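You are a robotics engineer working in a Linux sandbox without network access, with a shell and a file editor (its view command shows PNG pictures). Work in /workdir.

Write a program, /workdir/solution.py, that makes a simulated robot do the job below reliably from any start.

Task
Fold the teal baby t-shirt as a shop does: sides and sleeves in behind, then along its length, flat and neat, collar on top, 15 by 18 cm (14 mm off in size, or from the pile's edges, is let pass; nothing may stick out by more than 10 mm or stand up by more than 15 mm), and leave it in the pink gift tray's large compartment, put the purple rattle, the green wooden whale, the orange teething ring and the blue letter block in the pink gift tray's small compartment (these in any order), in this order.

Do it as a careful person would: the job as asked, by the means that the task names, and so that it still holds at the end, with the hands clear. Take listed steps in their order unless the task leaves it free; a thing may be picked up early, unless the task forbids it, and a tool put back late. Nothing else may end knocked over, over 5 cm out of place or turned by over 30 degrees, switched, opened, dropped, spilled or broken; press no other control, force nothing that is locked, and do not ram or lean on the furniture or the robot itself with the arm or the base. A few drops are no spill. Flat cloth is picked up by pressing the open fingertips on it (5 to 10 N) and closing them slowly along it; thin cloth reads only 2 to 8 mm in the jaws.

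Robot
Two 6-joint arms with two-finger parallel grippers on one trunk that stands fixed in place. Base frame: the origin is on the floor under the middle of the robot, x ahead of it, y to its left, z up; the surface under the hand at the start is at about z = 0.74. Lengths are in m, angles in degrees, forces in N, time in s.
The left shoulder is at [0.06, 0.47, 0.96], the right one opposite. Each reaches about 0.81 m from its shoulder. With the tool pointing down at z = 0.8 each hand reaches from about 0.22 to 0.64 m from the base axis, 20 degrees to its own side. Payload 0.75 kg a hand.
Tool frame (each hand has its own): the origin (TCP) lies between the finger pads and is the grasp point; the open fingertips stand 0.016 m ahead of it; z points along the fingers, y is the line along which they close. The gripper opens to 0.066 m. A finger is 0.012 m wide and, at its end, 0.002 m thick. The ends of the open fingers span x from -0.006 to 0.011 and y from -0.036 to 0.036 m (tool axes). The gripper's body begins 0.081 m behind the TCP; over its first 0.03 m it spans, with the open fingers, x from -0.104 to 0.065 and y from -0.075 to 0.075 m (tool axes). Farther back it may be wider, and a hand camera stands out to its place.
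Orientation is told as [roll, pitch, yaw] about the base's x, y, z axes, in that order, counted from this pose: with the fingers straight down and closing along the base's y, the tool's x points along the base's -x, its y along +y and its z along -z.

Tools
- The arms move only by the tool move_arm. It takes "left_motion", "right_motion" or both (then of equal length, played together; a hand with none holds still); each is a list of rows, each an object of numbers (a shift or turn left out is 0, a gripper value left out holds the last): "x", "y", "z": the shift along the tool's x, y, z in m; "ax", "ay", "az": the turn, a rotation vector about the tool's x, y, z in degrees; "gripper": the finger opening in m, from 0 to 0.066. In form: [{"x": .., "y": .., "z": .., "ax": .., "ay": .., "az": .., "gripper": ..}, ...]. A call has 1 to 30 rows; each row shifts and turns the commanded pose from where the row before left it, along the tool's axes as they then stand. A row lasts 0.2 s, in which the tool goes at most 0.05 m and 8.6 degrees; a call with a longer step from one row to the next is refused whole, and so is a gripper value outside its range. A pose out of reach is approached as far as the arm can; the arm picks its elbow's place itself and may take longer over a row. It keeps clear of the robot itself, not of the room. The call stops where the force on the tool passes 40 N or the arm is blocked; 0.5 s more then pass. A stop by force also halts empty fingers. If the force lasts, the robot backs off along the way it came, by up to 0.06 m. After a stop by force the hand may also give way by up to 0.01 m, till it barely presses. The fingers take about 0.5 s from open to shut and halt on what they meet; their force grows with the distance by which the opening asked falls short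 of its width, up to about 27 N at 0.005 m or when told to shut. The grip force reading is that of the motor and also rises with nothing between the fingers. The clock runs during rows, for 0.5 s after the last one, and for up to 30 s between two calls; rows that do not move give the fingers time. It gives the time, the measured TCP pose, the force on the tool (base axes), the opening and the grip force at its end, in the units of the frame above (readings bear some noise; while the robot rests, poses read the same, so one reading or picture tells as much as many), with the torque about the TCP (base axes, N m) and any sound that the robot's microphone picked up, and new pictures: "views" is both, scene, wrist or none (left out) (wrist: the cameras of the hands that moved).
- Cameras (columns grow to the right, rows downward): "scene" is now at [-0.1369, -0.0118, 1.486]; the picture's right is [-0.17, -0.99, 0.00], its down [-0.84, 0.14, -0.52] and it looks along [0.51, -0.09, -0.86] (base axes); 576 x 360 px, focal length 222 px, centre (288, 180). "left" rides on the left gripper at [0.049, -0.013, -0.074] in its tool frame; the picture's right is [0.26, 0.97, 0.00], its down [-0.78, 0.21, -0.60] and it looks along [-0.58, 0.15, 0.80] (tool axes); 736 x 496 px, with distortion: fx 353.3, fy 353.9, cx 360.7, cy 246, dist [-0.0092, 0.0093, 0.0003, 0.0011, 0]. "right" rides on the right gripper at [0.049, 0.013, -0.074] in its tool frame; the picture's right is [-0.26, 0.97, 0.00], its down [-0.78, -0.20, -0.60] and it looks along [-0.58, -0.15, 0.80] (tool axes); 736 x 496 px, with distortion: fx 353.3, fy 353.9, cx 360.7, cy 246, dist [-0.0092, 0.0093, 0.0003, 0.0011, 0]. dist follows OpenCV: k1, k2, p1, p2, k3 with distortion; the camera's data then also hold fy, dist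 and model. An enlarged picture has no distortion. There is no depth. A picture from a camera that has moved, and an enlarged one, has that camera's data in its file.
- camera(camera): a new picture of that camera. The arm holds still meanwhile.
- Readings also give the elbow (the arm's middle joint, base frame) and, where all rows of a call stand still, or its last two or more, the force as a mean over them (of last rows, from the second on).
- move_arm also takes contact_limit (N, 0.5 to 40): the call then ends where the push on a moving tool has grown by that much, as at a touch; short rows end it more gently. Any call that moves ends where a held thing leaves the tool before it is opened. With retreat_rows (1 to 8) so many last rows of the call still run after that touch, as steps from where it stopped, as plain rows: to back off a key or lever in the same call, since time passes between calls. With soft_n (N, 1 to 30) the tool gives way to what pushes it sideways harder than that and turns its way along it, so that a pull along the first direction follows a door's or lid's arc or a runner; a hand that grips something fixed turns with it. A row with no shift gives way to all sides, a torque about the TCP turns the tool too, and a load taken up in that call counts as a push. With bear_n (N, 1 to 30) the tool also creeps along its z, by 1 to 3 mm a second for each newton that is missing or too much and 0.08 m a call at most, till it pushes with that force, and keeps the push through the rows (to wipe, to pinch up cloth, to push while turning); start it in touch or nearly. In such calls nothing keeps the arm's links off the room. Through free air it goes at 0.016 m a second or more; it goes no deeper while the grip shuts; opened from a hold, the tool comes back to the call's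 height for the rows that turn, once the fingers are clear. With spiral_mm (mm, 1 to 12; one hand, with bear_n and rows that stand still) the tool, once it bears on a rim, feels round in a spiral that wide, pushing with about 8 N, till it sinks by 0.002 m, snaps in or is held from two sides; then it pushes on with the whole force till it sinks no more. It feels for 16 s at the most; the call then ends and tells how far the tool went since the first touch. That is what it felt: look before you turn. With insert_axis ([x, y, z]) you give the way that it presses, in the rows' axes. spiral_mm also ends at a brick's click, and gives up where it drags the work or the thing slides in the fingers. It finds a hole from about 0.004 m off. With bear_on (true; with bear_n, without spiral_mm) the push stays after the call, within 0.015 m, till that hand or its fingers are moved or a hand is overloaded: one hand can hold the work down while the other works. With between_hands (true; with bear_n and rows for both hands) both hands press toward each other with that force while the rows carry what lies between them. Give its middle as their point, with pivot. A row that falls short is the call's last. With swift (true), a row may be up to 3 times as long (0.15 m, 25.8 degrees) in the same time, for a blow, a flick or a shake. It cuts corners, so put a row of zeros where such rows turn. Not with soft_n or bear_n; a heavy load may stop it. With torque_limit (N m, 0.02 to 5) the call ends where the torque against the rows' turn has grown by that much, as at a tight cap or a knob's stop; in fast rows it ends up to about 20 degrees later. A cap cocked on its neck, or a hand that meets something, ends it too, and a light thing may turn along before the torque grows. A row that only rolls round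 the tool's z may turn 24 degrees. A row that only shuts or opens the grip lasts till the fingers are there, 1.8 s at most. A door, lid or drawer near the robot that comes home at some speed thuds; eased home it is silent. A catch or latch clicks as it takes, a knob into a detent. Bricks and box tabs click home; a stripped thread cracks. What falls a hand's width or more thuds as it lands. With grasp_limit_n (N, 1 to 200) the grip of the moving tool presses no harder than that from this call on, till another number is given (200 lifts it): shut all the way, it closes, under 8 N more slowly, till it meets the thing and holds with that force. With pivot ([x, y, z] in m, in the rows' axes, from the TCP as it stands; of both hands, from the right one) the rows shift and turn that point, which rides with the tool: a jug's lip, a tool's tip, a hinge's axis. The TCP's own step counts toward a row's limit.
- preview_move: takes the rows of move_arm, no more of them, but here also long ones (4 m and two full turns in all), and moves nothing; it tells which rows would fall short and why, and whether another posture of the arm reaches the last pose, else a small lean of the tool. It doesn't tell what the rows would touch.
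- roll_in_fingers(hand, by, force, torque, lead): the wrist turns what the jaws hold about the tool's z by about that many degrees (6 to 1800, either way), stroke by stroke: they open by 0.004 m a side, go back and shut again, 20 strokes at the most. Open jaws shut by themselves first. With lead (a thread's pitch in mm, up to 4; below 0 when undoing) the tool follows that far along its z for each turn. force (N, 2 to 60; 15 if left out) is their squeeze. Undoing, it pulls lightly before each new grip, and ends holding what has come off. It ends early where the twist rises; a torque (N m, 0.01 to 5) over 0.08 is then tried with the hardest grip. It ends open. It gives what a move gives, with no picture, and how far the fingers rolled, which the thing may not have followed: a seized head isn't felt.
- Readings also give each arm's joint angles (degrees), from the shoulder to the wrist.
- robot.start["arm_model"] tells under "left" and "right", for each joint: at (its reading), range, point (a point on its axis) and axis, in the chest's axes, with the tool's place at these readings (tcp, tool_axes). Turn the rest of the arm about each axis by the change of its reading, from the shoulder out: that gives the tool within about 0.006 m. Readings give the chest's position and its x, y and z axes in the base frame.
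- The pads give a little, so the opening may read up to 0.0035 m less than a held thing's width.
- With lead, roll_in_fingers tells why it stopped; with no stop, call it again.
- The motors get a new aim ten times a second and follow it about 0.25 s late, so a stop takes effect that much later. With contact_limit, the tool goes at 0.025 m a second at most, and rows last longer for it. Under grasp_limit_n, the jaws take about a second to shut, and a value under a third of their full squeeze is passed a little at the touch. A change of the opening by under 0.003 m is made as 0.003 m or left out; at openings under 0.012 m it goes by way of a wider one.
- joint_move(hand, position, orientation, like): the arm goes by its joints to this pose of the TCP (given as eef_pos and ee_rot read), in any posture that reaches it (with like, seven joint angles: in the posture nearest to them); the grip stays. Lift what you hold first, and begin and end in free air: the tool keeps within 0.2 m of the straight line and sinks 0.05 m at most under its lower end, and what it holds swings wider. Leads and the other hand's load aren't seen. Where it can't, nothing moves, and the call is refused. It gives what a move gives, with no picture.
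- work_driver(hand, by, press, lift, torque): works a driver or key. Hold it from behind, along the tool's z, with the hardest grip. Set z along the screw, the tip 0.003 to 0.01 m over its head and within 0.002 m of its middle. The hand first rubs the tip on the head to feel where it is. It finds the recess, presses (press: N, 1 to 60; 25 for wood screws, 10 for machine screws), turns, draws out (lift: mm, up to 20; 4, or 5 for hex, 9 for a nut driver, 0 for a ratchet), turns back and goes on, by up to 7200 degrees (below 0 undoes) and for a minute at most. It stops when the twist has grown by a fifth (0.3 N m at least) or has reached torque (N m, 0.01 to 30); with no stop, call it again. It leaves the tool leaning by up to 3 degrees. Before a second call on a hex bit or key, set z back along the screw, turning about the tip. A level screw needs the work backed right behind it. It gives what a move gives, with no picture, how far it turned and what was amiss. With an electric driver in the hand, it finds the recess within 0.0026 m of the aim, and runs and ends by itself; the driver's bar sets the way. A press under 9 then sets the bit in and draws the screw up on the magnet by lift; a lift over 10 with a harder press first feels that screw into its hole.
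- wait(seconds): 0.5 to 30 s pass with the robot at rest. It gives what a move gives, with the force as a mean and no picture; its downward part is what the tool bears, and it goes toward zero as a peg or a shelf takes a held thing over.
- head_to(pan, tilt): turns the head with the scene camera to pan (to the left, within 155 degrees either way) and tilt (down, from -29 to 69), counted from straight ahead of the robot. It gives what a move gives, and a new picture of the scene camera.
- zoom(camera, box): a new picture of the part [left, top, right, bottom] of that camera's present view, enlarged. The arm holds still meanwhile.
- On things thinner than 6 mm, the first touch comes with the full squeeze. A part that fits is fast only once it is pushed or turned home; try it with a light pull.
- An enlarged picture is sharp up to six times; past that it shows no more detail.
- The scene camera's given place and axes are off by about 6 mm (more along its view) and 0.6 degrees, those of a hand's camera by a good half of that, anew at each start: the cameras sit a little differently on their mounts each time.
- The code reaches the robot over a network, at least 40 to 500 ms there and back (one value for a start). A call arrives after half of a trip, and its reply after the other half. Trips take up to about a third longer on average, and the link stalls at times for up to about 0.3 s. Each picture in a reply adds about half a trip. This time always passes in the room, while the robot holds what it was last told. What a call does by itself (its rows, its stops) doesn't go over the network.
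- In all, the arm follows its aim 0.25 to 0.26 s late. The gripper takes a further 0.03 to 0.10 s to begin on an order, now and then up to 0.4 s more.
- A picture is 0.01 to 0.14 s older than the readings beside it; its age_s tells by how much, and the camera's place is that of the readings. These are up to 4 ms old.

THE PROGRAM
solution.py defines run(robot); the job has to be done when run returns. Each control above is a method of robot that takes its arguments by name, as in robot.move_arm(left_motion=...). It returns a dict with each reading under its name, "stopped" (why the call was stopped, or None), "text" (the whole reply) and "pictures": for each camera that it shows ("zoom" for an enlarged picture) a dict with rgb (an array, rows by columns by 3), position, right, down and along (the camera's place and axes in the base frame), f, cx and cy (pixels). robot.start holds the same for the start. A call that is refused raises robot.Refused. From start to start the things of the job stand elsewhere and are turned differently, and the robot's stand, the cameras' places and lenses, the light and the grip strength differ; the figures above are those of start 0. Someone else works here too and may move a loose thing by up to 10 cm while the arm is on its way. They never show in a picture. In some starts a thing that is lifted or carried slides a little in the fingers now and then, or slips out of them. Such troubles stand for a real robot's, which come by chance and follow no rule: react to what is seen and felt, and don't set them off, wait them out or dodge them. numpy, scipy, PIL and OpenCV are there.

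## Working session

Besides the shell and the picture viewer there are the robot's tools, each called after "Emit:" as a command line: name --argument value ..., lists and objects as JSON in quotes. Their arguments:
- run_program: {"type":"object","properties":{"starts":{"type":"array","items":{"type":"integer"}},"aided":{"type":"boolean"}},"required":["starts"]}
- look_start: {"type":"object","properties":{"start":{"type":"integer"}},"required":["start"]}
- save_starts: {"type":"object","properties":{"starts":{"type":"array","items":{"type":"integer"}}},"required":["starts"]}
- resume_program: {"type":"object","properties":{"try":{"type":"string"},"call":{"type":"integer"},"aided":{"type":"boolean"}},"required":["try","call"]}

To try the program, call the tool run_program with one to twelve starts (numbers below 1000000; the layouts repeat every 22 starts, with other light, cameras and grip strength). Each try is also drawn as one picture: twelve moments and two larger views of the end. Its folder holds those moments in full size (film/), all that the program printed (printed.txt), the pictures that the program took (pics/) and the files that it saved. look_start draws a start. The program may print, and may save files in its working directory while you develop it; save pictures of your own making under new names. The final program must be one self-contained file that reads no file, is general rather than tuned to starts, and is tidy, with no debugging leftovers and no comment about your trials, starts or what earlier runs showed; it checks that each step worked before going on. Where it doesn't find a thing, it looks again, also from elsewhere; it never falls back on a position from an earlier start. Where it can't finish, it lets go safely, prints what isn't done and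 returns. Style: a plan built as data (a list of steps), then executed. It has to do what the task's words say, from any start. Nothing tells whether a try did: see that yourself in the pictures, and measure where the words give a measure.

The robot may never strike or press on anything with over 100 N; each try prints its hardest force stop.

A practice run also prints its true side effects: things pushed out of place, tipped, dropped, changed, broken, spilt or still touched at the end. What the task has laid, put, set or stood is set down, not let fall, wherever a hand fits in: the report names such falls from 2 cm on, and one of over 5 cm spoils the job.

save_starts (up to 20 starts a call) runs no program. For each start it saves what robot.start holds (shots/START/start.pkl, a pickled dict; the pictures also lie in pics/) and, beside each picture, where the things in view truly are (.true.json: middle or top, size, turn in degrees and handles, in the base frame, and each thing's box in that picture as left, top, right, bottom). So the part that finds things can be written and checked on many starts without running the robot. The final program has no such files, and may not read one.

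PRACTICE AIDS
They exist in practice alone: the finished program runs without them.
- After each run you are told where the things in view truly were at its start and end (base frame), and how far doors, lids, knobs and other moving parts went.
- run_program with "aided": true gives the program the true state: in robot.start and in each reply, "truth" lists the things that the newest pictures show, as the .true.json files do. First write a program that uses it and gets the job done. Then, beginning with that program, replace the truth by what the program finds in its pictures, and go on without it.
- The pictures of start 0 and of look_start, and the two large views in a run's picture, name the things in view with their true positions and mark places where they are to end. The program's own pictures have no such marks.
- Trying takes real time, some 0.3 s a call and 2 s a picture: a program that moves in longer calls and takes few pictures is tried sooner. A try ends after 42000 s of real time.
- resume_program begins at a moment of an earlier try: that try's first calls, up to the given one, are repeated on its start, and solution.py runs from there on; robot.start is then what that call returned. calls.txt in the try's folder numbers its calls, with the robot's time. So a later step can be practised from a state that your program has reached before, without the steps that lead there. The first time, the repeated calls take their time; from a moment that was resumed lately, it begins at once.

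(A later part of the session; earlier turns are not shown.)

```bash
cd /workdir && sed -n 620,1080p solution.py
```

```text
                      key=lambda pair: pair[0].cost)
    whole = min(1, marks[-1] / perimeter(silhouette(best.x, shape))[-1])
    return Frame(*best.x[:2], wrap(best.x[2])), whole * np.sum(abs(best.fun) < 2) / 60


def end_for_end(tray):
    return Frame(*tray.at(2 * TRAY_OUTLINE[:, 0].mean(), 0)[:2], wrap(tray.angle + 180))


def locate_tray(view):
    """As locate, with the divider telling the tray's ends apart."""
    tray, share = locate(view, TRAY)
    if tray is None:
        return None, 0
    pink = colour_mask(view, TRAY)

    def divider(frame):
        pixels = view.pixels([frame.at(0.108, v, 0.04) for v in np.linspace(-0.06, 0.06, 13)])
        col, row = np.clip(np.round(pixels), 0, vec(*pink.shape[::-1]) - 1).astype(int).T
        return pink[row, col].mean()

    return max(tray, end_for_end(tray), key=divider), share


# ------------------------------------------------------------- basic moves

def park(rig, hands, opening=None):
    rig.untrim(hands)
    rig.go({hand: (vec(0.3, 0.46 * SIDE[hand], 0.97), orient(0)) for hand in hands}, step=0.04, opening=opening)
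    for hand in hands:
        rig.synchronise(hand)


def withdraw(rig, hands):
    """Lift the hands and park them, the one nearer to the robot first."""
    rig.untrim(hands)
    aims = {hand: rig.arms[hand].aim for hand in hands}
    rig.go({hand: rig.arms[hand].leaned(vec(*tip[:2], max(tip[2], TABLE + 0.11)), axes)
            for hand, (tip, axes) in aims.items()}, step=0.02)
    if len(hands) > 1:
        first = min(hands, key=lambda hand: aims[hand][0][0])
        rig.go(rig.shifted([first], vec(0, 0.14 * SIDE[first], 0.03)), step=0.04)
    park(rig, hands)


def lower(rig, poses, heights, opening=None):
    """Bring the hands down over their poses in stages, trimming away what they miss."""
    def above(height):
        return {hand: rig.arms[hand].leaned(tip + height * UP, axes) if height > 0.05 else (tip + height * UP, axes)
                for hand, (tip, axes) in poses.items()}
    rig.go(above(0.085), above(heights[0]), opening=opening)
    for height in heights[1:]:
        for hand in poses:
            arm = rig.arms[hand]
            arm.trim = np.clip(arm.trim + 0.8 * (arm.aim[0] - rig.where(hand)[0]), -0.012, 0.012)
        rig.go(above(height), step=0.01)


def press(rig, poses, force):
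    """Press the fingertips down: lightly first, then in full from the height at which they have come to rest."""
    def pushing(push):
        return {hand: rig.arms[hand].pushing(pose, -push * UP) for hand, pose in poses.items()}
    rig.go(poses, pushing(3), step=0.006, rest=1)
    poses = {hand: (tip + UP * np.clip(rig.where(hand)[0][2] - tip[2] - 0.001, -0.003, 0.006), axes)
             for hand, (tip, axes) in poses.items() if rig.force(hand)[2] < force + 6}
    if poses:
        rig.go(pushing(force), step=0.006, rest=1)


def ease_off(rig, poses):
    """End a press: lift the hands a little from where they have come to stand."""
    rig.untrim(poses)
    rig.go({hand: (rig.where(hand)[0] + 0.018 * UP, axes) for hand, (_, axes) in poses.items()}, step=0.01)


# ------------------------------------------------------------- cloth moves

def slide(rig, frame, goal, spots, force=8):
    """Press the open hands on the cloth at {hand: (u, v, height, heading)} and slide it from its frame to the goal."""
    def poses(at):
        return {hand: rig.arms[hand].level(at.at(*spot[:3]), at.angle + spot[3]) for hand, spot in spots.items()}
    start, end = poses(frame), poses(goal)
    lower(rig, start, [0.04, 0.022, 0.012], OPEN)
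    press(rig, start, force)
    offsets = {hand: rig.where(hand)[0] - start[hand][0] for hand in spots}
    rig.go(*[{hand: rig.arms[hand].pushing((tip + offsets[hand] * UP, axes), -force * UP)
              for hand, (tip, axes) in poses(frame.toward(goal, k)).items()} for k in (1 / 3, 2 / 3, 1)],
           step=0.012, spin=3)
    misses = {hand: (end[hand][0] + offsets[hand] - rig.where(hand)[0]) * (1, 1, 0) for hand in spots}
    rig.go({hand: (rig.arms[hand].aim[0] + misses[hand], rig.arms[hand].aim[1]) for hand in spots}, step=0.012)
    ease_off(rig, end)
    withdraw(rig, list(spots))


def pinch(rig, grasps, width, force, confirm):
    """Pinch up an edge with each hand, {hand: (point for the inner finger, outward direction, tool axes)}.

    Before the fingers touch, confirm() has a last look at the work."""
    poses = {hand: (point + out * width / 2, axes) for hand, (point, out, axes) in grasps.items()}
    lower(rig, poses, [0.036, 0.02, 0.009], width)
    confirm()
    press(rig, poses, force)
    for _ in range(3):
        start = max(map(rig.opening, grasps))
        if not rig.jaws(grasps, [*np.arange(start - 0.005, 0.008, -0.005), 0.0, 0.0], may_stop=True):
            break
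    ease_off(rig, poses)
    check_hold(rig, grasps)


def check_hold(rig, hands):
    for hand in hands:
        if not rig.holds(hand):
            raise Failure(f"the {hand} hand holds no cloth")


def rolled(axes, out, degrees):
    """The axes turned so that the finger on the outward side stands lower."""
    return turn(np.radians(degrees) * np.cross(UP, out)) @ axes


def carry_over(rig, ends, apexes, rows=18):
    """Take the pinched cloth along arches to the end poses. An apex of 1 makes a half circle."""
    paths = {}
    for hand, (last, end_axes) in ends.items():
        first, axes = rig.arms[hand].aim
        rise, paths[hand] = apexes[hand] * np.linalg.norm(last - first) / 2, []
        for k in np.linspace(0, 1, rows + 1)[1:]:
            share = (1 - np.cos(np.pi * k)) / 2
            tip = first + (last - first) * share + UP * rise * np.sin(np.pi * k)
            paths[hand].append((*rig.arms[hand].leaned(tip, axes @ turn(rotvec(axes.T @ end_axes) * share)), None))
    rig.play(paths)
    check_hold(rig, ends)


# -------------------------------------------------------- seeing the shirt

def search(rig, point, width):
    """Scene pictures to look for a thing in: round the point, then all over the table, then with the head turned."""
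    yield rig.look(point, width)
    yield rig.look(vec(0.45, 0.03, TABLE), 1.4)
    for pan in (20, -20):
        rig.turn_head(pan, HEAD_TILT)
        view = rig.look(vec(0.45, 0.016 * pan, TABLE), 1.0)
        rig.turn_head(0, HEAD_TILT)
        yield view


def cloth_middle(view):
    count, labels, stats, _ = cv2.connectedComponentsWithStats(cloth_mask(view))
    if count < 2:
        return None
    rows, cols = np.nonzero(labels == 1 + stats[1:, 4].argmax())
    return view.points(vec(cols.mean(), rows.mean()), CLOTH)[0]


def folded_outline(folds):
    """The shirt's outline, cut along the folds {side: (slope, offset)}."""
    polygon = SHIRT
    for side, line in folds.items():
        beyond, cut = side * polygon[:, 1] - np.polyval(line, polygon[:, 0]), []
        for k, point in enumerate(polygon):
            if beyond[k] * beyond[k - 1] < 0:
                cut.append(point + (polygon[k - 1] - point) * beyond[k] / (beyond[k] - beyond[k - 1]))
            if beyond[k] <= 0:
                cut.append(point)
        polygon = np.array(cut)
    return polygon


def find_shirt(rig, folds):
    """The frame of the shirt, flat but for the folds, with its origin in the middle of the hem."""
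    for view in search(rig, vec(0.46, 0.02, TABLE), 0.75):
        middle, edge = cloth_middle(view), cloth_edge(view, count=250)
        if middle is None or len(edge) < 40:
            continue
        fits = [fit_outline(view.points(edge, CLOTH), folded_outline(folds),
                            Frame(*(middle - SHIRT_MIDDLE * unit(angle))[:2], angle), 0.008) for angle in (0, -25, 25)]
        shirt, share = max(fits, key=lambda fit: fit[1])
        if share > 0.6:
            return shirt
    raise Failure("the shirt is not to be seen lying flat")


def follow_shirt(rig, guess, folds, beyond=-1.0):
    """The frame of a shirt that lies close to the guess, from as much of its outline as shows beyond that u."""
    view = rig.look(guess.at(0.17, 0), 0.6)
    points = view.points(cloth_edge(view, count=400), CLOTH)
    points = points[guess.local(points)[:, 0] > beyond]
    shirt = fit_outline(points, folded_outline(folds), guess, 0.006)[0] if len(points) > 20 else guess
    return shirt


def confirm_shirt(rig, shirt, folds):
    if np.linalg.norm(follow_shirt(rig, shirt, folds).at(0.17, 0) - shirt.at(0.17, 0)) > 0.01:
        raise Failure("the shirt has been moved")


def measure_fold(rig, guess, folds, side):
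    """The shirt's frame as its other half shows it, and the line of the fold on this side (None if hidden)."""
    view = rig.look(guess.at(0.17, 0), 0.6)
    points, shirt = view.points(cloth_edge(view, count=400), CLOTH), guess
    outline = folded_outline({other: line for other, line in folds.items() if other != side})
    for _ in range(2):
        half = points[side * shirt.local(points)[:, 1] < 0.02]
        if len(half) > 20:
            shirt, _ = fit_outline(half, outline, shirt, 0.006)
    u, v = shirt.local(points).T
    on_fold = (side * v > 0.04) & (u > 0.02) & (u < 0.31)
    seen = on_fold.sum() > 20 and np.ptp(u[on_fold]) > 0.15
    line = np.polyfit(u[on_fold], side * v[on_fold], 1) if seen else None
    return shirt, line


def measure_pack(view, guess, height):
    """The folded shirt's frame, with the origin in the middle of its near end, and its length."""
    points = view.points(cloth_edge(view, 1 - cloth_mask(view), 400), height)
    if len(points) < 40:
        raise Failure("the folded shirt is not to be seen")
    u, v = guess.local(points).T
    v = v - (v.min() + v.max()) / 2
    flanks = [(side * v > 0.04) & (u > u.min() + 0.025) & (u < u.max() - 0.035) for side in (1, -1)]
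    if min(flank.sum() for flank in flanks) < 5:
        raise Failure("the shirt does not lie as a pack")
    pack = Frame(*guess.origin[:2], guess.angle + np.degrees(np.mean([np.polyfit(u[k], v[k], 1)[0] for k in flanks])))
    u, v = pack.local(points).T
    middle = np.mean([np.median(v[flank]) for flank in flanks])
    near_end = u[(abs(v - middle) < 0.05) & (u < u.min() + 0.03)]
    if not len(near_end):
        raise Failure("the shirt does not lie as a pack")
    end = np.median(near_end)
    return Frame(*pack.at(end, middle)[:2], pack.angle), u.max() - end


def measure_in_tray(view, tray):
    """The outline of the shirt in the tray's frame and the middle (u, v) of the print on its front."""
    cloth = cloth_mask(view)
    outlines = cv2.findContours(cv2.morphologyEx(cloth, cv2.MORPH_CLOSE, box(13)), cv2.RETR_EXTERNAL,
                                cv2.CHAIN_APPROX_NONE)[0]
    if not outlines:
        raise Failure("the shirt is not to be seen in the tray")
    pack = cv2.fillPoly(np.zeros_like(cloth), [max(outlines, key=cv2.contourArea)], 1)
    outline = tray.local(view.points(cloth_edge(view, 1 - pack, 600, pack), TABLE + 0.014))
    printed = cv2.erode(pack, box(13)) & (view.rgb[..., 0] > 2.2 * np.median(view.rgb[..., 0][cloth > 0]))
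    rows, cols = np.nonzero(cv2.morphologyEx(printed & (view.shares()[0] > 0.3), cv2.MORPH_OPEN, box(9)))
    if len(rows) < 500:
        raise Failure("the front of the shirt does not show in the tray")
    points = tray.local(view.points(np.column_stack([cols, rows]), TABLE + 0.03))
    return outline, (points.min(0) + points.max(0)) / 2


# ---------------------------------------------------------------- the work

HEAD_TILT = 52
ATTEMPTS = 4
PACK_LENGTH = 0.18

# Where the things are brought so that both hands reach them.
FOLD_STATION = {"left": Frame(0.31, -0.071, 22), "right": Frame(0.301, 0.071, -9)}
PACK_STATION = Frame(0.287, 0.0, -2)
TRAY_FOR_TOYS = Frame(0.33, 0.07, 0)
TRAY_LANE = -0.345


@dataclass
class Job:
    """What is known of the work so far. The frames are as last seen."""
    rig: Rig
    attempt: int = 0                            # at the present step
    agreement: tuple = (0.0,)                   # of each picture of the survey with all others
    folds: dict = field(default_factory=dict)   # side: line of its fold
    toys: dict = field(default_factory=dict)    # toy: frame
    shirt: Frame = None
    pack: Frame = None
    tray: Frame = None
    home: Frame = None                          # where the tray belongs


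# Places over the shirt from which the left hand's camera sees its outline: u, v, height, heading, tilt.
SURVEY = [(0.03, 0.19, 0.19, -40, 0), (0.03, 0.0, 0.13, 5, 0), (0.15, 0.09, 0.09, -30, 0),
          (0.21, 0.19, 0.11, -95, 0), (0.17, 0.0, 0.11, -50, 22)]


def survey(job):
    """Look at the flat shirt with all cameras, to learn how the arms and cameras truly stand."""
    rig = job.rig
    rig.turn_head(0, HEAD_TILT)
    park(rig, HANDS, OPEN)
    shirt = job.shirt = find_shirt(rig, {})
    scene_views = [rig.look(shirt.at(0.17, 0), 0.65)]
    hand_views = {hand: [] for hand in HANDS}
    for hand in HANDS:
        for u, v, height, heading, tilt in SURVEY:
            tip = shirt.at(u, v * SIDE[hand], height)
            tip[0] = max(tip[0], 0.28)
            rig.go({hand: rig.arms[hand].leaned(tip, orient(heading * SIDE[hand], tilt))}, step=0.04, rest=1)
            hand_views[hand].append(rig.look_with(hand))
        park(rig, [hand])
    scene_views.append(rig.look(shirt.at(0.17, 0), 0.65))
    job.agreement = rig.calibrate(scene_views, hand_views, shirt)


def cameras_agree(job):
    return min(job.agreement) > 0.5 and np.mean(job.agreement) > 0.85


# ---- the tray

def note_tray(job, tray):
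    """Take note of the tray's frame. Once it is known, its ends keep their meaning."""
    job.tray = end_for_end(tray) if job.tray and abs(wrap(tray.angle - job.tray.angle)) > 90 else tray
    job.home = job.home or job.tray
    return job.tray


def find_tray(job):
    for view in search(job.rig, job.tray.at(0.06, 0) if job.tray else vec(0.48, -0.3, TABLE), 0.7):
        tray, share = locate_tray(view)
        if share > 0.5:
            return note_tray(job, tray)
    raise Failure("the tray is not to be seen")


def follow_tray(job):
    """The tray's frame while the hands hide a part of it."""
    view = job.rig.look(job.tray.at(0.06, 0), 0.7)
    tray, share = locate_tray(view)
    return note_tray(job, tray) if share > 0.35 else job.tray


def drag_tray(job, goal, within=0.012, turned=4, beyond=0.0):
    """Take the tray by its right wall and slide it to the goal; with beyond, round by that far beyond it."""
    rig, arm = job.rig, job.rig.arms["right"]

    def pose(at, twist=0.0):
        return {"right": arm.level(at.at(0.04, -0.0935, 0.03), at.angle + twist)}

    for repeat in range(3):
        tray = find_tray(job)
        if tray.near(goal, within, turned):
            return
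        lower(rig, pose(tray), [0.055, 0.032], 0.03)
        if follow_tray(job).near(tray, 0.01, 4):
            rig.go(pose(tray), step=0.01)
            rig.jaws(["right"], [0.015, 0.0, 0.0], grasp_limit_n=15)
            if 0.001 < rig.opening("right") < 0.008:
                sides = (goal.local(tray.origin)[1], 0) if beyond else ()
                way = [tray, *[Frame(*goal.at(beyond, v)[:2], goal.angle) for v in sides], goal]
                slack = np.clip(wrap(goal.angle - tray.angle), -5, 5) if repeat else 0
                rig.go(*[pose(a.toward(b, k)) for a, b in zip(way, way[1:]) for k in (1 / 3, 2 / 3, 1)],
                       pose(goal, slack), step=0.016, spin=3)
                rig.settle(["right"], 0.003, (1, 1, 0), 1)
                job.tray = goal
            rig.jaws(["right"], [0.024, 0.024], grasp_limit_n=200)
        withdraw(rig, ["right"])
    find_tray(job)


def tray_is_aside(job):
    return find_tray(job).carry(TRAY_OUTLINE)[:, 1].max() < TRAY_LANE + 0.13


def move_tray_aside(job):
    if find_tray(job).carry(TRAY_OUTLINE)[:, 1].max() > TRAY_LANE + 0.105:
        drag_tray(job, Frame(np.clip(job.tray.origin[0], 0.36, 0.5), TRAY_LANE, 0), turned=8)


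def bring_tray_to_toys(job):
    drag_tray(job, TRAY_FOR_TOYS)


def tray_is_by_toys(job):
    return find_tray(job).near(TRAY_FOR_TOYS, 0.025, 8)


def return_tray(job):
    if job.home:
        drag_tray(job, job.home, 0.015, 6)


def tray_is_home(job):
    return job.home is None or find_tray(job).near(job.home, 0.03, 15)


# ---- the shirt

FOLD_AT = vec(0.03, 0.24)           # where along the shirt a side fold is measured: by the hem, by the sleeve
HALF_WIDTH = vec(0.062, 0.072)      # to aim at there; the folds give a little when the pack is lifted, most at the hem
BEND = vec(0.014, 0.021)            # cloth that the fold's bend takes up there

# The way of the hem to the shoulders: u, height, share of the skew. Its top sets where the fold falls.
HEM_WAY = [(0.15, 0.168, 0), (0.21, 0.162, 0), (0.279, 0.125, -0.4), (0.329, 0.07, -0.8), (0.352, 0.026, -1)]

# Skew and roll of the hands for pinching an end of the cloth, the preferred ones first.
HEM_STANCES = [(0, 8), (8, 8), (16, 8), (24, 8)]
FOLD_STANCES = [(8, 15), (16, 15), (16, 11), (16, 7), (16, 3)]


def bring_shirt(job, goal, spots):
    for within in (0.012, 0.018, 0.025):
        job.shirt = find_shirt(job.rig, job.folds)
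        if job.shirt.near(goal, within, 4):
            return job.shirt
        slide(job.rig, job.shirt, goal, spots)
    raise Failure("the shirt does not slide to its place")


def fold_side(job, hand):
    """Fold a side with its sleeve onto the back: this hand takes the cuff, the other one the seam by the hem."""
    rig, side, other = job.rig, SIDE[hand], OTHER[hand]
    if job.folds:
        beside_flap = 2 * np.polyval(job.folds[-side], 0.07) - 0.139
        shirt = bring_shirt(job, FOLD_STATION[hand], {other: (0.07, -side * beside_flap, 0.005, 90 * side),
                                                      hand: (0.25, 0.1 * side, 0.005, -45 * side)})
        shirt, line = measure_fold(rig, shirt, job.folds, -side)
        job.folds[-side] = job.folds[-side] if line is None else line
        wanted = HALF_WIDTH + np.clip(HALF_WIDTH - np.polyval(job.folds[-side], FOLD_AT), -0.003, 0.003)
    else:
        shirt = bring_shirt(job, FOLD_STATION[hand], {h: (0.19, 0.09 * SIDE[h], 0.004, -45 * SIDE[h]) for h in HANDS})
        wanted = HALF_WIDTH
    depth = 0.016 + 0.003 * job.attempt
    grasps, pinched = {}, {}
    for h, (u, v), skew in ((other, (0.018, 0.1356), 0), (hand, (0.229, 0.197), 32)):
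        out = unit(shirt.angle + side * (90 + skew))
        point = shirt.at(u, side * v, 0.002) - out * depth
        axes = rolled(orient(shirt.angle + side * skew), out, 8)
        grasps[h] = point, out, rig.arms[h].leaned(point + 0.01 * out, axes, shirt.angle)[1]
        pinched[h] = shirt.local(point)

    def ends(high, short=(0, 0)):
        (hem_u, hem_v), (cuff_u, cuff_v) = pinched[other], pinched[hand]
        across, high = 2 * wanted + BEND + short, high + (0.006 if job.folds else 0)
        seam = shirt.at(hem_u, side * across[0] - hem_v, 0.018 + high)
        cuff = shirt.at(cuff_u, side * across[1] - cuff_v, 0.013 + high)
        return {other: (seam, rolled(rig.arms[other].level(seam, shirt.angle)[1], side * shirt.v, -25)),
                hand: rig.arms[hand].level(cuff, shirt.angle - 32 * side, 42, 0.012)}

    pinch(rig, grasps, depth + 0.009, 6, lambda: confirm_shirt(rig, shirt, job.folds))
    carry_over(rig, ends(0.016, (0.012, 0.018)), {other: 0.93, hand: 0.83 if job.folds else 0.78})
    shirt = job.shirt = measure_fold(rig, shirt, job.folds, side)[0]
    rig.go(ends(0.016), step=0.008)
    rig.settle(HANDS, 0.003, (1, 1, 0), 1)
    rig.go(ends(0), step=0.008)
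    rig.jaws(HANDS, [0.012, 0.016, 0.016])
    withdraw(rig, HANDS)


def side_is_folded(job, hand):
    job.shirt, line = measure_fold(job.rig, job.shirt, job.folds, SIDE[hand])
    if line is None or not np.all(abs(np.polyval(line, FOLD_AT) - HALF_WIDTH) < 0.03):
        return False
    job.folds[SIDE[hand]] = line
    return True


def facing(rig, frame, u, v, height, skew=0.0, roll=0.0):
    """Poses of both hands side by side at u, closing along u. With a skew they close toward the near corners."""
    poses = {}
    for hand in HANDS:
        heading = frame.angle - (90 + skew) * SIDE[hand]
        axes = rolled(orient(heading, 30), unit(heading - 90 * SIDE[hand]), roll)
```

```bash
cd /workdir && sed -n 1080,1540p solution.py
```

```text
        axes = rolled(orient(heading, 30), unit(heading - 90 * SIDE[hand]), roll)
        poses[hand] = rig.arms[hand].leaned(frame.at(u, v + 0.045 * SIDE[hand], height), axes, frame.angle, give=0.015)
    return poses


def pinch_near_end(job, frame, v, depth, height, force, stances, confirm):
    """Pinch up the near end of the cloth with both hands, in the first stance that keeps them off the robot."""
    rig, depth = job.rig, depth + 0.003 * job.attempt
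    for skew, roll in stances:
        if all(rig.arms[hand].has_room(pose, 0.003 * job.attempt)
               for hand, pose in facing(rig, frame, depth / 2 - 0.005, v, height, skew, roll).items()):
            break
    grasps = {hand: (tip, -unit(frame.angle - skew * SIDE[hand]), axes)
              for hand, (tip, axes) in facing(rig, frame, depth, v, height, skew, roll).items()}
    pinch(rig, grasps, depth + 0.008, force + job.attempt, confirm)
    return skew


def fold_length(job):
    """Take the hem at both sides and lay it on the shoulders."""
    rig, shirt = job.rig, find_shirt(job.rig, job.folds)
    job.pack = Frame(*shirt.at(0.175, 0)[:2], shirt.angle)
    hem, shoulders = np.polyval(job.folds[1] - job.folds[-1], [0.01, 0.33]) / 2
    skew = pinch_near_end(job, shirt, hem, 0.022, 0.009, 5, HEM_STANCES, lambda: confirm_shirt(rig, shirt, job.folds))
    rig.go(facing(rig, shirt, 0.025, hem, 0.09, skew), step=0.012)
    shirt = follow_shirt(rig, shirt, job.folds, 0.13)
    job.pack = Frame(*shirt.at(0.175, 0)[:2], shirt.angle)
    rig.go(*[facing(rig, shirt, u, shoulders + 0.001, height, skew * share) for u, height, share in HEM_WAY],
           step=0.014)
    check_hold(rig, HANDS)
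    rig.settle(HANDS, 0.003, (1, 1, 0), 1)
    rig.jaws(HANDS, [0.014, 0.03, 0.03])
    rig.go({hand: rig.arms[hand].leaned(tip + vec(0, 0.015 * SIDE[hand], 0.07), axes, give=0.015)
            for hand in HANDS for tip, axes in [rig.arms[hand].aim]}, step=0.02)
    park(rig, HANDS)


def find_pack(job):
    """Find the folded shirt on the table. Returns its length."""
    for view in search(job.rig, job.pack.at(0.09, 0), 0.7):
        middle = cloth_middle(view)
        if middle is not None:
            guess = Frame(*(middle - PACK_LENGTH / 2 * job.pack.u)[:2], job.pack.angle)
            view = job.rig.look(middle, 0.45)
            job.pack, length = measure_pack(view, guess, TABLE + 0.008)
            return length
    raise Failure("the folded shirt is not to be seen")


def is_a_pack(job):
    return job.pack is not None and find_pack(job) < PACK_LENGTH + 0.045


def bring_pack(job):
    """Slide the folded shirt close to the robot. Returns its length."""
    for _ in range(4):
        length = find_pack(job)
        if inside(job.tray.local(job.pack.at(length / 2, 0)), TRAY_OUTLINE)[0] > 0:
            raise Failure("the shirt lies on the tray, but not as it should")
        if job.pack.near(PACK_STATION, 0.012, 6):
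            return length
        slide(job.rig, job.pack, PACK_STATION, {"left": (0.08, 0.012, 0.014, -45)})
        job.pack = PACK_STATION
    raise Failure("the folded shirt does not slide to its place")


# The way of the pack's folded end over the rim and down into the tray: u, height, share of the skew.
TO_THE_RIM = [(-0.13, 0.115, 0), (-0.06, 0.115, 0.25), (-0.015, 0.1, 0.5), (0.022, 0.074, 0.8)]
DOWN_IN = [(0.048, 0.048, 1), (0.066, 0.031, 1)]
END_SKEW = -16


def lay_in(job):
    """Roll the pack over the tray's near wall by its folded end, so that it lies in the tray with the collar on top."""
    rig, length = job.rig, bring_pack(job)
    drag_tray(job, Frame(*job.pack.at(length + 0.112, 0)[:2], job.pack.angle), 0.008, beyond=0.025)
    length, pack = find_pack(job), job.pack

    def confirm():
        if not follow_tray(job).near(Frame(*pack.at(length + 0.112, 0)[:2], pack.angle), 0.018, 8):
            raise Failure("the tray does not stand right behind the shirt")

    skew = pinch_near_end(job, pack, 0, 0.024, 0.011, 6, FOLD_STANCES, confirm)
    rig.go(facing(rig, pack, 0.02, 0, 0.05, skew), facing(rig, pack, 0.07, 0, 0.11), step=0.012)
    for way in (TO_THE_RIM, DOWN_IN):
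        check_hold(rig, HANDS)
        tray = follow_tray(job)
        rig.go(*[facing(rig, tray, u, 0, height, END_SKEW * share) for u, height, share in way], step=0.012)
    rig.settle(HANDS, 0.003, (1, 1, 0), 1)
    u, height, _ = DOWN_IN[-1]
    rig.play({hand: [(*facing(rig, tray, u + 0.15 * opening, 0, height + 0.2 * opening, END_SKEW)[hand], opening)
                     for opening in (0.014, 0.024, 0.032, 0.032)] for hand in HANDS})
    rig.untrim(HANDS)
    rig.go(facing(rig, tray, u + 0.005, 0, 0.08, END_SKEW), facing(rig, tray, u - 0.01, 0, 0.13, END_SKEW), step=0.012)
    park(rig, HANDS)


def look_into_tray(job):
    tray = find_tray(job)
    view = job.rig.look(tray.at(0, 0), 0.35)
    return measure_in_tray(view, tray)


def lies_in_tray(job):
    """Whether the shirt lies within the large compartment with its front, and so its collar, on top."""
    outline, _ = look_into_tray(job)
    return outline[:, 0].min() > -0.1 and inside(outline, LARGE).min() > -0.03


NEAT = 0.083    # a layer that reaches farther from the middle of the pack sticks out


def bulges(job):
    """For each hand's side of the shirt in the tray: how far it reaches from the middle and where (u, middle's v)."""
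    outline, middle = look_into_tray(job)
    u, v = outline[outline[:, 0] < middle[0] + 0.03].T
    reaches = {hand: SIDE[hand] * (v - middle[1]) for hand in HANDS}
    return {hand: (reach.max(), u[reach > reach.max() - 0.003].mean(), middle[1]) for hand, reach in reaches.items()}


def square_up(job):
    """Push the layers of the pack into line from both sides, the farther the more one of them sticks out.

    One finger of each hand slides down inside the tray's wall, while the other stays outside."""
    rig, found, gap = job.rig, bulges(job), 0.054
    reach, u, middle = max(found.values())
    tray, middle = job.tray, middle + (found["left"][0] - found["right"][0]) / 4

    def poses(half, height, centre=0.0):
        return {hand: rig.arms[hand].level(
            tray.at(np.clip(u, -0.055, -0.01), centre + SIDE[hand] * (half + gap / 2), height), tray.angle)
            for hand in HANDS}

    lower(rig, poses(0.082, 0.04), [0.04, 0.025], gap)
    rig.go(poses(0.082, 0.04), poses(0.091, 0.032), poses(0.091, 0.011), step=0.006)
    rig.settle(HANDS, 0.002, (0, 0, 1), 2)
    rig.go(poses(np.clip(0.06 - (reach - NEAT) - 0.003 * job.attempt, 0.054, 0.062), 0.011, middle), step=0.005)
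    rig.settle(HANDS, 0.002, (1, 1, 0), 1)
    rig.go(poses(0.084, 0.016), step=0.006)
    rig.go({hand: (tip + 0.01 * unit(bearing(tip - rig.arms[hand].shoulder)), axes)
            for hand, (tip, axes) in poses(0.084, 0.045).items()}, poses(0.084, 0.1), step=0.01)
    withdraw(rig, HANDS)


def is_neat(job):
    return all(reach < NEAT for reach, *_ in bulges(job).values())


PATS = [(0.025, 0.045, 0.013), (0.025, -0.045, 0.013), (0.055, -0.05, 0.011), (0.055, 0.05, 0.011)]    # from the print


def pat_flat(job):
    """Press out the dents and the air that the fingers have left in the pack's folded end."""
    rig, middle = job.rig, look_into_tray(job)[1]
    for *offset, height in PATS:
        tip = job.tray.at(*np.clip(middle + offset, (0, -0.06), (0.085, 0.06)), height)
        pose = {"left": rig.arms["left"].leaned(tip, orient(job.tray.angle))}
        lower(rig, pose, [0.05, 0.03], 0.025)
        rig.go(pose, step=0.006, rest=1)
        rig.go(rig.shifted(["left"], 0.05 * UP + 0.008 * unit(bearing(tip - rig.arms["left"].shoulder))), step=0.01)
    withdraw(rig, ["left"])


# ---- the toys

OVERHANG = 0.19     # up to this x the robot's front overhangs the table
COMPARTMENTS = [(LARGE, FLOOR + 0.026), (SMALL, FLOOR)]     # with the height of what a toy lies on there

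# The outlines on the table that have to be free of toys.
SHIRT_SPACE = [*[station.carry(SHIRT) for station in FOLD_STATION.values()],
               PACK_STATION.carry(rectangle(0, PACK_LENGTH + 0.36, 0.14))]
TRAY_SPACE = [TRAY_FOR_TOYS.carry(rectangle(-0.123, 0.239, 0.108))]


def footprint(toy, frame):
    return hull(frame.carry(toy.shapes[0])[:, :2])


def ground(job, frame):
    """The height of what a toy lies on at this place."""
    return sum(height for room, height in COMPARTMENTS if inside(job.tray.local(frame.origin), room)[0] > 0)


def locate_toy(job, view, toy):
    frame, share = locate(view, toy)
    return locate(view, toy, ground(job, frame)) if frame and ground(job, frame) else (frame, share)


def find_toy(job, toy):
    """Look for a toy with the scene camera, and with the left hand's where the robot or the tray hides it."""
    rig = job.rig
    last = job.toys[toy].origin if toy in job.toys else vec(0.45, 0.35, TABLE)
    for view in search(rig, last, 0.8):
        frame, _ = locate(view, toy)
        if frame:
            view = rig.look(frame.origin, 0.3)
            job.toys[toy] = locate_toy(job, view, toy)[0] or frame
            return
    for x, y in ((0.27, 0.5), (0.27, 0.36), (0.27, 0.22), (0.27, 0.08), (0.45, 0.08), (0.6, 0.15), (0.58, 0.4)):
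        rig.go({"left": rig.arms["left"].leaned(vec(x, y, TABLE + 0.13), orient(0, -25))},
               opening=OPEN, step=0.04, rest=1)
        frame, _ = locate_toy(job, rig.look_with("left"), toy)
        if frame:
            job.toys[toy] = frame
            return
    raise Failure(f"the {toy.name} is not to be seen")


def jaw_opening(toy):
    return min(OPEN, toy.width + 0.024)


def grip_pose(toy, frame, axes, opening, floor):
    """The pose in which the fingers flank the toy's middle and stay off the ground."""
    middle = toy.shapes[0][:, 2].mean()
    height = max(toy.grip, 0.002 + abs(axes[2, 1]) * opening / 2 + abs(axes[2, 0]) * 0.012)
    return frame.at(0, 0, floor + middle) + axes[:, 2] * (middle - height) / -axes[2, 2], axes


def choose_grip(job, toy):
    """The most upright pose in reach for gripping the toy, with the fingers clear of the other toys and the walls."""
    arm, opening, frame, tray = job.rig.arms["left"], jaw_opening(toy), job.toys[toy], job.tray
    floor, azimuth, options = ground(job, frame), bearing(frame.origin - arm.shoulder), []
    others = [footprint(other, seen) for other, seen in job.toys.items() if other is not toy]
    borders = [(outline, np.sign(inside(frame.origin[:2], outline)[0]))
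               for outline in (tray.carry(LARGE)[:, :2], tray.carry(SMALL)[:, :2])] + [(other, -1) for other in others]
    for heading, skew, lean in product(frame.angle + np.arange(0, 360, toy.period),
                                       (0, -20, 20) if toy.period > 45 else (0,), range(0, 49, 3)):
        twist = abs(wrap(heading - azimuth))
        for toward in {azimuth, 180, heading + skew, heading + skew + 180} if twist < 115 else ():
            axes = turn(np.radians(lean) * unit(toward - 90)) @ orient(heading + skew)
            pose = grip_pose(toy, frame, axes, opening, floor)
            fingers = [(pose[0] + side * (opening / 2 + 0.004) * axes[:, 1])[:2] for side in (1, -1)]
            crowding = max(0.014 - min((sign * inside(fingers, outline)).min() for outline, sign in borders), 0)
            cost = max(lean, 3 * lean - 66) + abs(skew) + 90 * abs(axes[2, 1]) + 3000 * crowding + twist / 15
            if not floor or crowding < 0.01:
                options.append((cost, pose))
    for _, pose in sorted(options, key=lambda option: option[0]):
        if arm.reaches(pose) and arm.has_room(pose) and job.rig.can_reach("left", pose):
            return pose
    raise Failure(f"the fingers do not get at the {toy.name}")


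def check_grip(rig, toy):
    if not 0.55 * toy.width < rig.opening("left") < toy.width + 0.01:
        raise Failure(f"the hand does not hold the {toy.name}")


def pick(job, toy):
    """Grip a toy and lift it a little. Returns the tool's pitch along the toy."""
    rig, arm = job.rig, job.rig.arms["left"]
    pose = choose_grip(job, toy)
    for _ in range(4):
        tip, axes = pose
        hover = tip + 0.03 * UP - 0.045 * axes[:, 2]
        if arm.has_room((hover + 0.025 * axes[:, 0], axes)):
            hover = hover + 0.025 * axes[:, 0]
        hover[0] = max(hover[0], OVERHANG + 0.03)
        rig.go({"left": arm.leaned(hover + 0.04 * UP, axes)}, {"left": arm.leaned(hover, axes)},
               opening=OPEN, step=0.04, rest=1)
        view = rig.look_with("left")
        frame, share = locate_toy(job, view, toy)
        if frame is None:
            raise Failure(f"the {toy.name} is no longer where it was")
        job.toys[toy] = frame
        pose = choose_grip(job, toy)
        if share > 0.6 and np.linalg.norm(pose[0] - tip) < 0.015:
            break
    tip, axes = pose
    rig.go({"left": (tip - 0.04 * axes[:, 2], axes)}, opening=jaw_opening(toy), step=0.02)
    rig.settle(["left"], 0.002, (1, 1, 0.8), 1)
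    rig.go({"left": pose}, step=0.008, may_stop=True)
    if rig.where("left")[0][2] > tip[2] + 0.012:
        raise Failure(f"the fingers do not get down beside the {toy.name}")
    rig.settle(["left"], 0.003, tries=1)
    rig.jaws(["left"], [toy.width + 0.006, 0.0, 0.0], grasp_limit_n=20)
    rig.untrim(["left"])
    tip = tip + vec(max(OVERHANG + 0.01 - footprint(toy, frame)[:, 0].min(), 0), 0, 0)
    rig.go(*[{"left": arm.leaned(tip + height * UP, axes)} for height in (0.004, 0.03)], step=0.015)
    check_grip(rig, toy)
    return np.degrees(np.arcsin(-axes[2, 0]))


def carry(job, toy, frame, pitch, by_way_of=()):
    """Carry the gripped toy over the points until it is above the frame. Returns the pose for setting it down."""
    rig, arm, floor = job.rig, job.rig.arms["left"], ground(job, frame)
    axes = arm.leaned(frame.at(0, 0, floor + toy.grip), orient(frame.angle, pitch))[1]
    pose = grip_pose(toy, frame, axes, toy.width, floor)
    way = [arm.aim, *[(point, axes) for point in by_way_of], pose]
    rig.go(*[{"left": arm.leaned(vec(*point[:2], pose[0][2] + 0.08), turned)} for point, turned in way], step=0.025)
    rig.settle(["left"], 0.002, (1, 1, 0), 2)
    check_grip(rig, toy)
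    return pose


def set_down(job, toy, pose):
    """Lower the toy until it rests, let go and lift the hand, a little outward as the joints draw it inward."""
    rig, arm, (tip, axes) = job.rig, job.rig.arms["left"], pose
    for height in (0.03, 0.012, 0.0):
        rig.go({"left": (tip + height * UP, axes)}, step=0.01)
        miss = rig.where("left")[0] - arm.aim[0]
        if miss[2] > 0.014:
            raise Failure(f"the {toy.name} has met something on its way down")
        arm.trim = np.clip(arm.trim - miss * (0.6, 0.6, 0), -0.012, 0.012)
    rig.settle(["left"], 0.002, (0, 0, 1), 1)
    rig.jaws(["left"], [min(OPEN, rig.opening("left") + 0.012)] * 2, grasp_limit_n=200)
    clear = tip - 0.03 * axes[:, 2] + 0.007 * unit(bearing(tip - arm.shoulder))
    rig.go(*[{"left": arm.leaned(clear + height * UP, axes)} for height in (0.0, 0.07)], step=0.015)
    rig.untrim(["left"])


def set_aside(job, toy, pitch):
    """Set the gripped toy down in the nearest place left of the work space that is well clear of the other toys."""
    def cost(spot):
        room = min(-inside(spot[:2], footprint(other, seen))[0] for other, seen in job.toys.items() if other is not toy)
        return np.linalg.norm(spot - job.toys[toy].origin) - 20 * min(room, 0.07)

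    spots = [vec(x, y, TABLE) for x in np.arange(0.33, 0.54, 0.02) for y in np.arange(0.33, 0.52, 0.02)]
    frame = Frame(*min(spots, key=cost)[:2], 0)
    set_down(job, toy, carry(job, toy, frame, pitch))
    job.toys[toy] = frame


def toys_within(job, space):
    """Look at all toys. Returns those that lie in the space or at its edge."""
    for toy in TOYS:
        find_toy(job, toy)
    return [toy for toy in TOYS
            if any(inside(footprint(toy, job.toys[toy]), outline[:, :2]).max() > -0.012 for outline in space)]


def clear_toys(job, space):
    for toy in toys_within(job, space):
        set_aside(job, toy, pick(job, toy))
    park(job.rig, ["left"])


def is_clear(job, space):
    return not toys_within(job, space)


def is_stowed(job, toy):
    """Whether the scene camera shows the toy down in the small compartment."""
    tray = find_tray(job)
    view = job.rig.look(tray.at(0.166, 0), 0.3)
    pixels = blob(view, toy)
    return pixels is not None and inside(tray.local(view.points(pixels.mean(0), TABLE + 0.02)), SMALL)[0] > 0.004


def stow(job, toy):
    """Put a toy in its place in the small compartment, with a new grip on the way if the first one is too slanted."""
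    find_tray(job)
    find_toy(job, toy)
    pitch = pick(job, toy)
    if not -20 < pitch < 35:
        set_aside(job, toy, pitch)
        pitch = pick(job, toy)
    way = [] if ground(job, job.toys[toy]) else [job.tray.at(toy.place[0], 0.16)]
    for _ in range(3):
        tray = job.tray
        place = Frame(*tray.at(*toy.place)[:2], tray.angle)
        pose, way = carry(job, toy, place, np.clip(pitch, 0, 15), way), []
        if follow_tray(job).near(tray, 0.006, 3):
            break
    set_down(job, toy, pose)
    job.toys[toy] = place
    park(job.rig, ["left"])


def is_set_down(job, toy):
    """As is_stowed, but a toy that has slipped into the compartment is first to be taken up and given its place."""
    return is_stowed(job, toy) and toy in job.toys and ground(job, job.toys[toy]) == FLOOR


def stow_missing(job):
    for toy in TOYS:
        if not is_stowed(job, toy):
            stow(job, toy)


def all_stowed(job):
    return all(is_stowed(job, toy) for toy in TOYS)


# ---------------------------------------------------------------- the plan

@dataclass
class Step:
    purpose: str
    action: object
    check: object           # looks whether the action has worked
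    arguments: tuple = ()
    vital: bool = True      # the later steps build on it
    always: bool = False    # it is done even after a vital step has failed


PLAN = [
    Step("survey the flat shirt", survey, cameras_agree),
    Step("move the tray aside", move_tray_aside, tray_is_aside),
    Step("clear the toys from around the shirt", clear_toys, is_clear, (SHIRT_SPACE,), vital=False),
    Step("fold the left side and sleeve in", fold_side, side_is_folded, ("left",)),
    Step("fold the right side and sleeve in", fold_side, side_is_folded, ("right",)),
    Step("fold the shirt along its length", fold_length, is_a_pack),
    Step("lay the shirt in the large compartment, collar on top", lay_in, lies_in_tray),
    Step("square up the pack", square_up, is_neat, vital=False),
    Step("clear the toys from the tray's way", clear_toys, is_clear, (TRAY_SPACE,), vital=False),
    Step("bring the tray to the toys", bring_tray_to_toys, tray_is_by_toys),
    Step("pat the pack flat", pat_flat, lies_in_tray, vital=False),
    *[Step(f"put the {toy.name} in the small compartment", stow, is_set_down, (toy,), vital=False) for toy in TOYS],
    Step("make sure that all toys are in", stow_missing, all_stowed, vital=False),
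    Step("put the tray back", return_tray, tray_is_home, always=True),
]


def let_go(rig):
    """Take what the hands hold back the way it came, open them and take them away."""
    if any(map(rig.holds, HANDS)) and rig.trail:
        rig.go(*rig.trail[::-1], may_stop=True)
    working = [hand for hand in HANDS if rig.where(hand)[0][2] < 0.95 or abs(rig.where(hand)[0][1]) < 0.4]
    for hand in working:
        if rig.arms[hand].shut:
            rig.jaws([hand], [min(OPEN, rig.opening(hand) + 0.016)] * 2, grasp_limit_n=200, may_stop=True)
    if working:
        withdraw(rig, working)


def attempt(job, purpose, action, *arguments):
    """The action's result, or None if it has failed."""
    try:
        return action(*arguments)
    except (Failure, job.rig.robot.Refused, ValueError, cv2.error) as trouble:
        print(f"Trying to {purpose}: {trouble}")
        return None


def carry_out(job, step):
    """Do a step and check it, afresh where it has not worked. Returns whether it is done."""
    for job.attempt in range(ATTEMPTS):
        attempt(job, step.purpose, step.action, job, *step.arguments)
        attempt(job, "take the hands away", let_go, job.rig)
        if attempt(job, "check the step", step.check, job, *step.arguments):
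            return True
        print(f"Not yet done: {step.purpose}")
    return False


def run(robot):
    job, undone = Job(Rig(robot)), []
    for step in PLAN:
        blocked = any(earlier.vital for earlier in undone) and not step.always
        if blocked or not carry_out(job, step):
            undone.append(step)
    print("Not done: " + "; ".join(step.purpose for step in undone) if undone else "All steps are done.")
```

```bash
cd /workdir && cat runs/044_start27166/printed.txt; ls runs/044_start27166; sed -n 75,112p runs/044_start27166/calls.txt | cut -c1-260
```

```text
Trying to fold the left side and sleeve in: the right hand holds no cloth
Not yet done: fold the left side and sleeve in
Trying to fold the left side and sleeve in: the right hand holds no cloth
Not yet done: fold the left side and sleeve in
All steps are done.
calls.txt
film
film.png
pics
printed.txt
solution.py
75 80.5 s zoom
76 82.2 s move_arm
77 84.5 s move_arm
78 85.8 s move_arm
79 87.2 s move_arm
80 88.4 s move_arm
81 89.6 s move_arm
82 91.3 s move_arm
83 92.7 s move_arm
84 95.3 s move_arm
85 95.4 s zoom
86 95.5 s zoom
87 99.9 s move_arm
88 101.1 s move_arm
89 102.1 s move_arm
90 102.1 s zoom
91 103.6 s move_arm
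92 104.6 s move_arm
93 111.8 s move_arm
94 113.0 s move_arm
95 114.4 s move_arm
96 115.6 s move_arm
97 117.6 s move_arm
98 119.4 s move_arm
99 120.8 s move_arm
100 123.5 s move_arm
101 123.6 s zoom
102 123.8 s zoom
103 127.7 s move_arm
104 128.7 s move_arm
105 129.5 s move_arm
106 131.1 s move_arm
107 132.3 s move_arm
108 133.5 s move_arm
109 134.5 s move_arm
110 135.8 s move_arm
111 137.4 s move_arm
112 138.8 s move_arm
```

```bash
cd /workdir && cat dev/mk.sh; echo ----; cat dev/final.sh; echo ----; ls dev; echo ----; cat dev/x0.py; echo ----; cat dev/hm.py | head -60; ls runs/044_start27166/pics | sed -n 20,60p
```

```text
#!/bin/bash
# usage: mk.sh [resume_folder calls] ; extra python for dev_setup in $EXTRA ; extra file in $X ; number of steps in $N
cd /workdir
cat dev/core.py dev/things.py dev/cloth.py dev/job.py $X | sed 's/^    job, undone = Job(Rig(robot)), \[\]/    undone = []/' > solution.py
if [ -n "$1" ]; then
cat >> solution.py <<G
def dev_setup(robot):
    job, purpose = load_job(robot, '$1_start%d' % start_no(), $2); plan = PLAN[[s.purpose for s in PLAN].index(purpose):]
G
else
cat >> solution.py <<G
def dev_setup(robot):
    job, plan = Job(Rig(robot)), PLAN; job.rig.robot = Counting(robot)
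G
fi
cat >> solution.py <<G
    $EXTRA
    return job, plan[:$N]
G
python3 -m pyflakes solution.py 2>/dev/null; python3 -c "import ast;ast.parse(open('solution.py').read())"
----
#!/bin/bash
cd /workdir
cat dev/core.py dev/things.py dev/cloth.py dev/job.py | sed '/^#dbg{/,/^#dbg}/d' | grep -v '#dbg' | python3 -c "
import sys,re
s=re.sub(r'\n{4,}','\n\n\n',sys.stdin.read()).rstrip()+'\n'
open('${1:-solution.py}','w').write(s)"
python3 -c "exec(open('${1:-solution.py}').read())"
----
an1.py
an10.py
an11.py
an12.py
an13.py
an2.py
an20.py
an3.py
an4.py
an5.py
an6.py
an7.py
an8.py
an9.py
base.py
cloth.py
cloth_025.py
cloth_036.py
cloth_038.py
cloth_old.py
core.py
core_036.py
core_038.py
core_old.py
e1.py
e10.py
e11.py
e12.py
e13.py
e14.py
e2.py
e3.py
e4.py
e5.py
e6.py
e7.py
e8.py
e9.py
final.sh
final_044.py
hm.py
job.py
job_025.py
job_031.py
job_032.py
job_034.py
job_036.py
job_038.py
judge.py
lg.sh
load.py
mk.sh
names.py
ortho.py
ph.py
sheet.py
show.sh
sk.py
t1.py
t2.py
t3.py
things.py
x0.py
x1.py
x2.py
----

----
import sys, pickle, cv2, numpy as np
sys.path.insert(0,'/workdir/dev')
from load import views
G={}; exec(open('/workdir/dev/core.py').read(),G)
def heightmap(vs, fr, ur=(-0.125,0.125), vr=(-0.1,0.1), res=0.0005):
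    u=np.arange(*ur,res); v=np.arange(vr[1],vr[0],-res); U,V=np.meshgrid(u[::-1],v,indexing='ij')
    gs=[]
    for w in vs:
        g=cv2.cvtColor(w.rgb,cv2.COLOR_RGB2GRAY).astype(np.float32); hp=cv2.GaussianBlur(g,(0,0),0.8)-cv2.GaussianBlur(g,(0,0),4)
        ok=cv2.erode((w.rgb.max(-1)>75).astype(np.uint8),np.ones((7,7))).astype(np.float32); gs.append((hp,ok))
    hs=np.arange(-0.002,0.05,0.001); vol=[]; cols=[]
    for h in hs:
        P=fr.carry(np.c_[U.ravel(),V.ravel(),np.full(U.size,h)]); ims=[]
        for w,(hp,ok) in zip(vs,gs):
            px=w.pixels(P).astype(np.float32).reshape(*U.shape,2)
            ims.append((cv2.remap(hp,px[...,0],px[...,1],1),cv2.remap(ok,px[...,0],px[...,1],1)))
            if w is vs[0]: cols.append(cv2.remap(w.rgb,px[...,0],px[...,1],1))
        B=lambda x: cv2.GaussianBlur(x,(0,0),7); s=0; n=1e-3
        for i in range(len(ims)):
            for j in range(i):
                (a,oa),(b,ob)=ims[i],ims[j]; o=oa*ob
                s=s+B(o)*B(a*b*o)/np.sqrt(B(a*a*o)*B(b*b*o)+1e-2); n=n+B(o)
        vol.append(s/(n+1))
    vol=np.array(vol); k=vol.argmax(0)
    col=np.take_along_axis(np.array(cols),cv2.medianBlur(k.astype(np.uint8),9)[None,...,None].astype(int),0)[0]
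    return hs[k], vol.max(0), col, U, V
if __name__=='__main__':
    tiles=[]
    for run in sys.argv[1:]:
        run='/workdir/runs/'+run; vs=views(run,G); frames=[]
        with open(run+'/frames.pkl','rb') as f:
            try:
                while True: frames.append(pickle.load(f))
            except EOFError: pass
        for tag,*fr in frames:
            w=[x for x in vs if x.tag.startswith(tag+'_')][-4:]
            H,S,col,U,V=heightmap(w,G['Frame'](*fr))
            im=cv2.applyColorMap(np.clip(H/0.04*255,0,255).astype(np.uint8),cv2.COLORMAP_JET); im[S<0.15]=0
            c=col.astype(int); cloth=((c[...,1]-c[...,0]>25)&(c[...,2]-c[...,0]>20))&(S>0.15)
            mid=(abs(V)<0.05)&(S>0.15)
            prof=[int(np.median(H[mid&(abs(U-u)<0.003)])*1000) if (mid&(abs(U-u)<0.003)).any() else -1 for u in np.arange(-0.1,0.1,0.01)]
            print(run[-12:],tag,'pct',np.round(np.percentile(H[cloth],[10,50,90,99])*1000),'profile',prof)
            t=np.hstack([col[...,::-1],im]).copy()
            for u in np.arange(-0.1,0.101,0.05): r=int((0.125-u)/0.0005); cv2.line(t,(0,r),(12,r),(255,255,255),1)
            cv2.putText(t,run[-12:]+' '+tag,(4,14),0,0.5,(0,0,0),2); tiles.append(t)
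    while len(tiles)%2: tiles.append(0*tiles[0])
    cv2.imwrite('/workdir/tmp/a.png',np.vstack([np.hstack(tiles[i:i+2]) for i in range(0,len(tiles),2)]))
014_left.png
016_left.json
016_left.png
020_right.json
020_right.png
022_right.json
022_right.png
025_right.json
025_right.png
027_right.json
027_right.png
029_right.json
029_right.png
032_zoom.json
032_zoom.png
033_zoom.json
033_zoom.png
035_zoom.json
035_zoom.png
038_zoom.json
038_zoom.png
048_zoom.json
048_zoom.png
049_zoom.json
049_zoom.png
050_zoom.json
050_zoom.png
051_zoom.json
051_zoom.png
052_zoom.json
052_zoom.png
053_zoom.json
053_zoom.png
054_zoom.json
054_zoom.png
055_zoom.json
055_zoom.png
056_zoom.json
056_zoom.png
057_zoom.json
057_zoom.png
```

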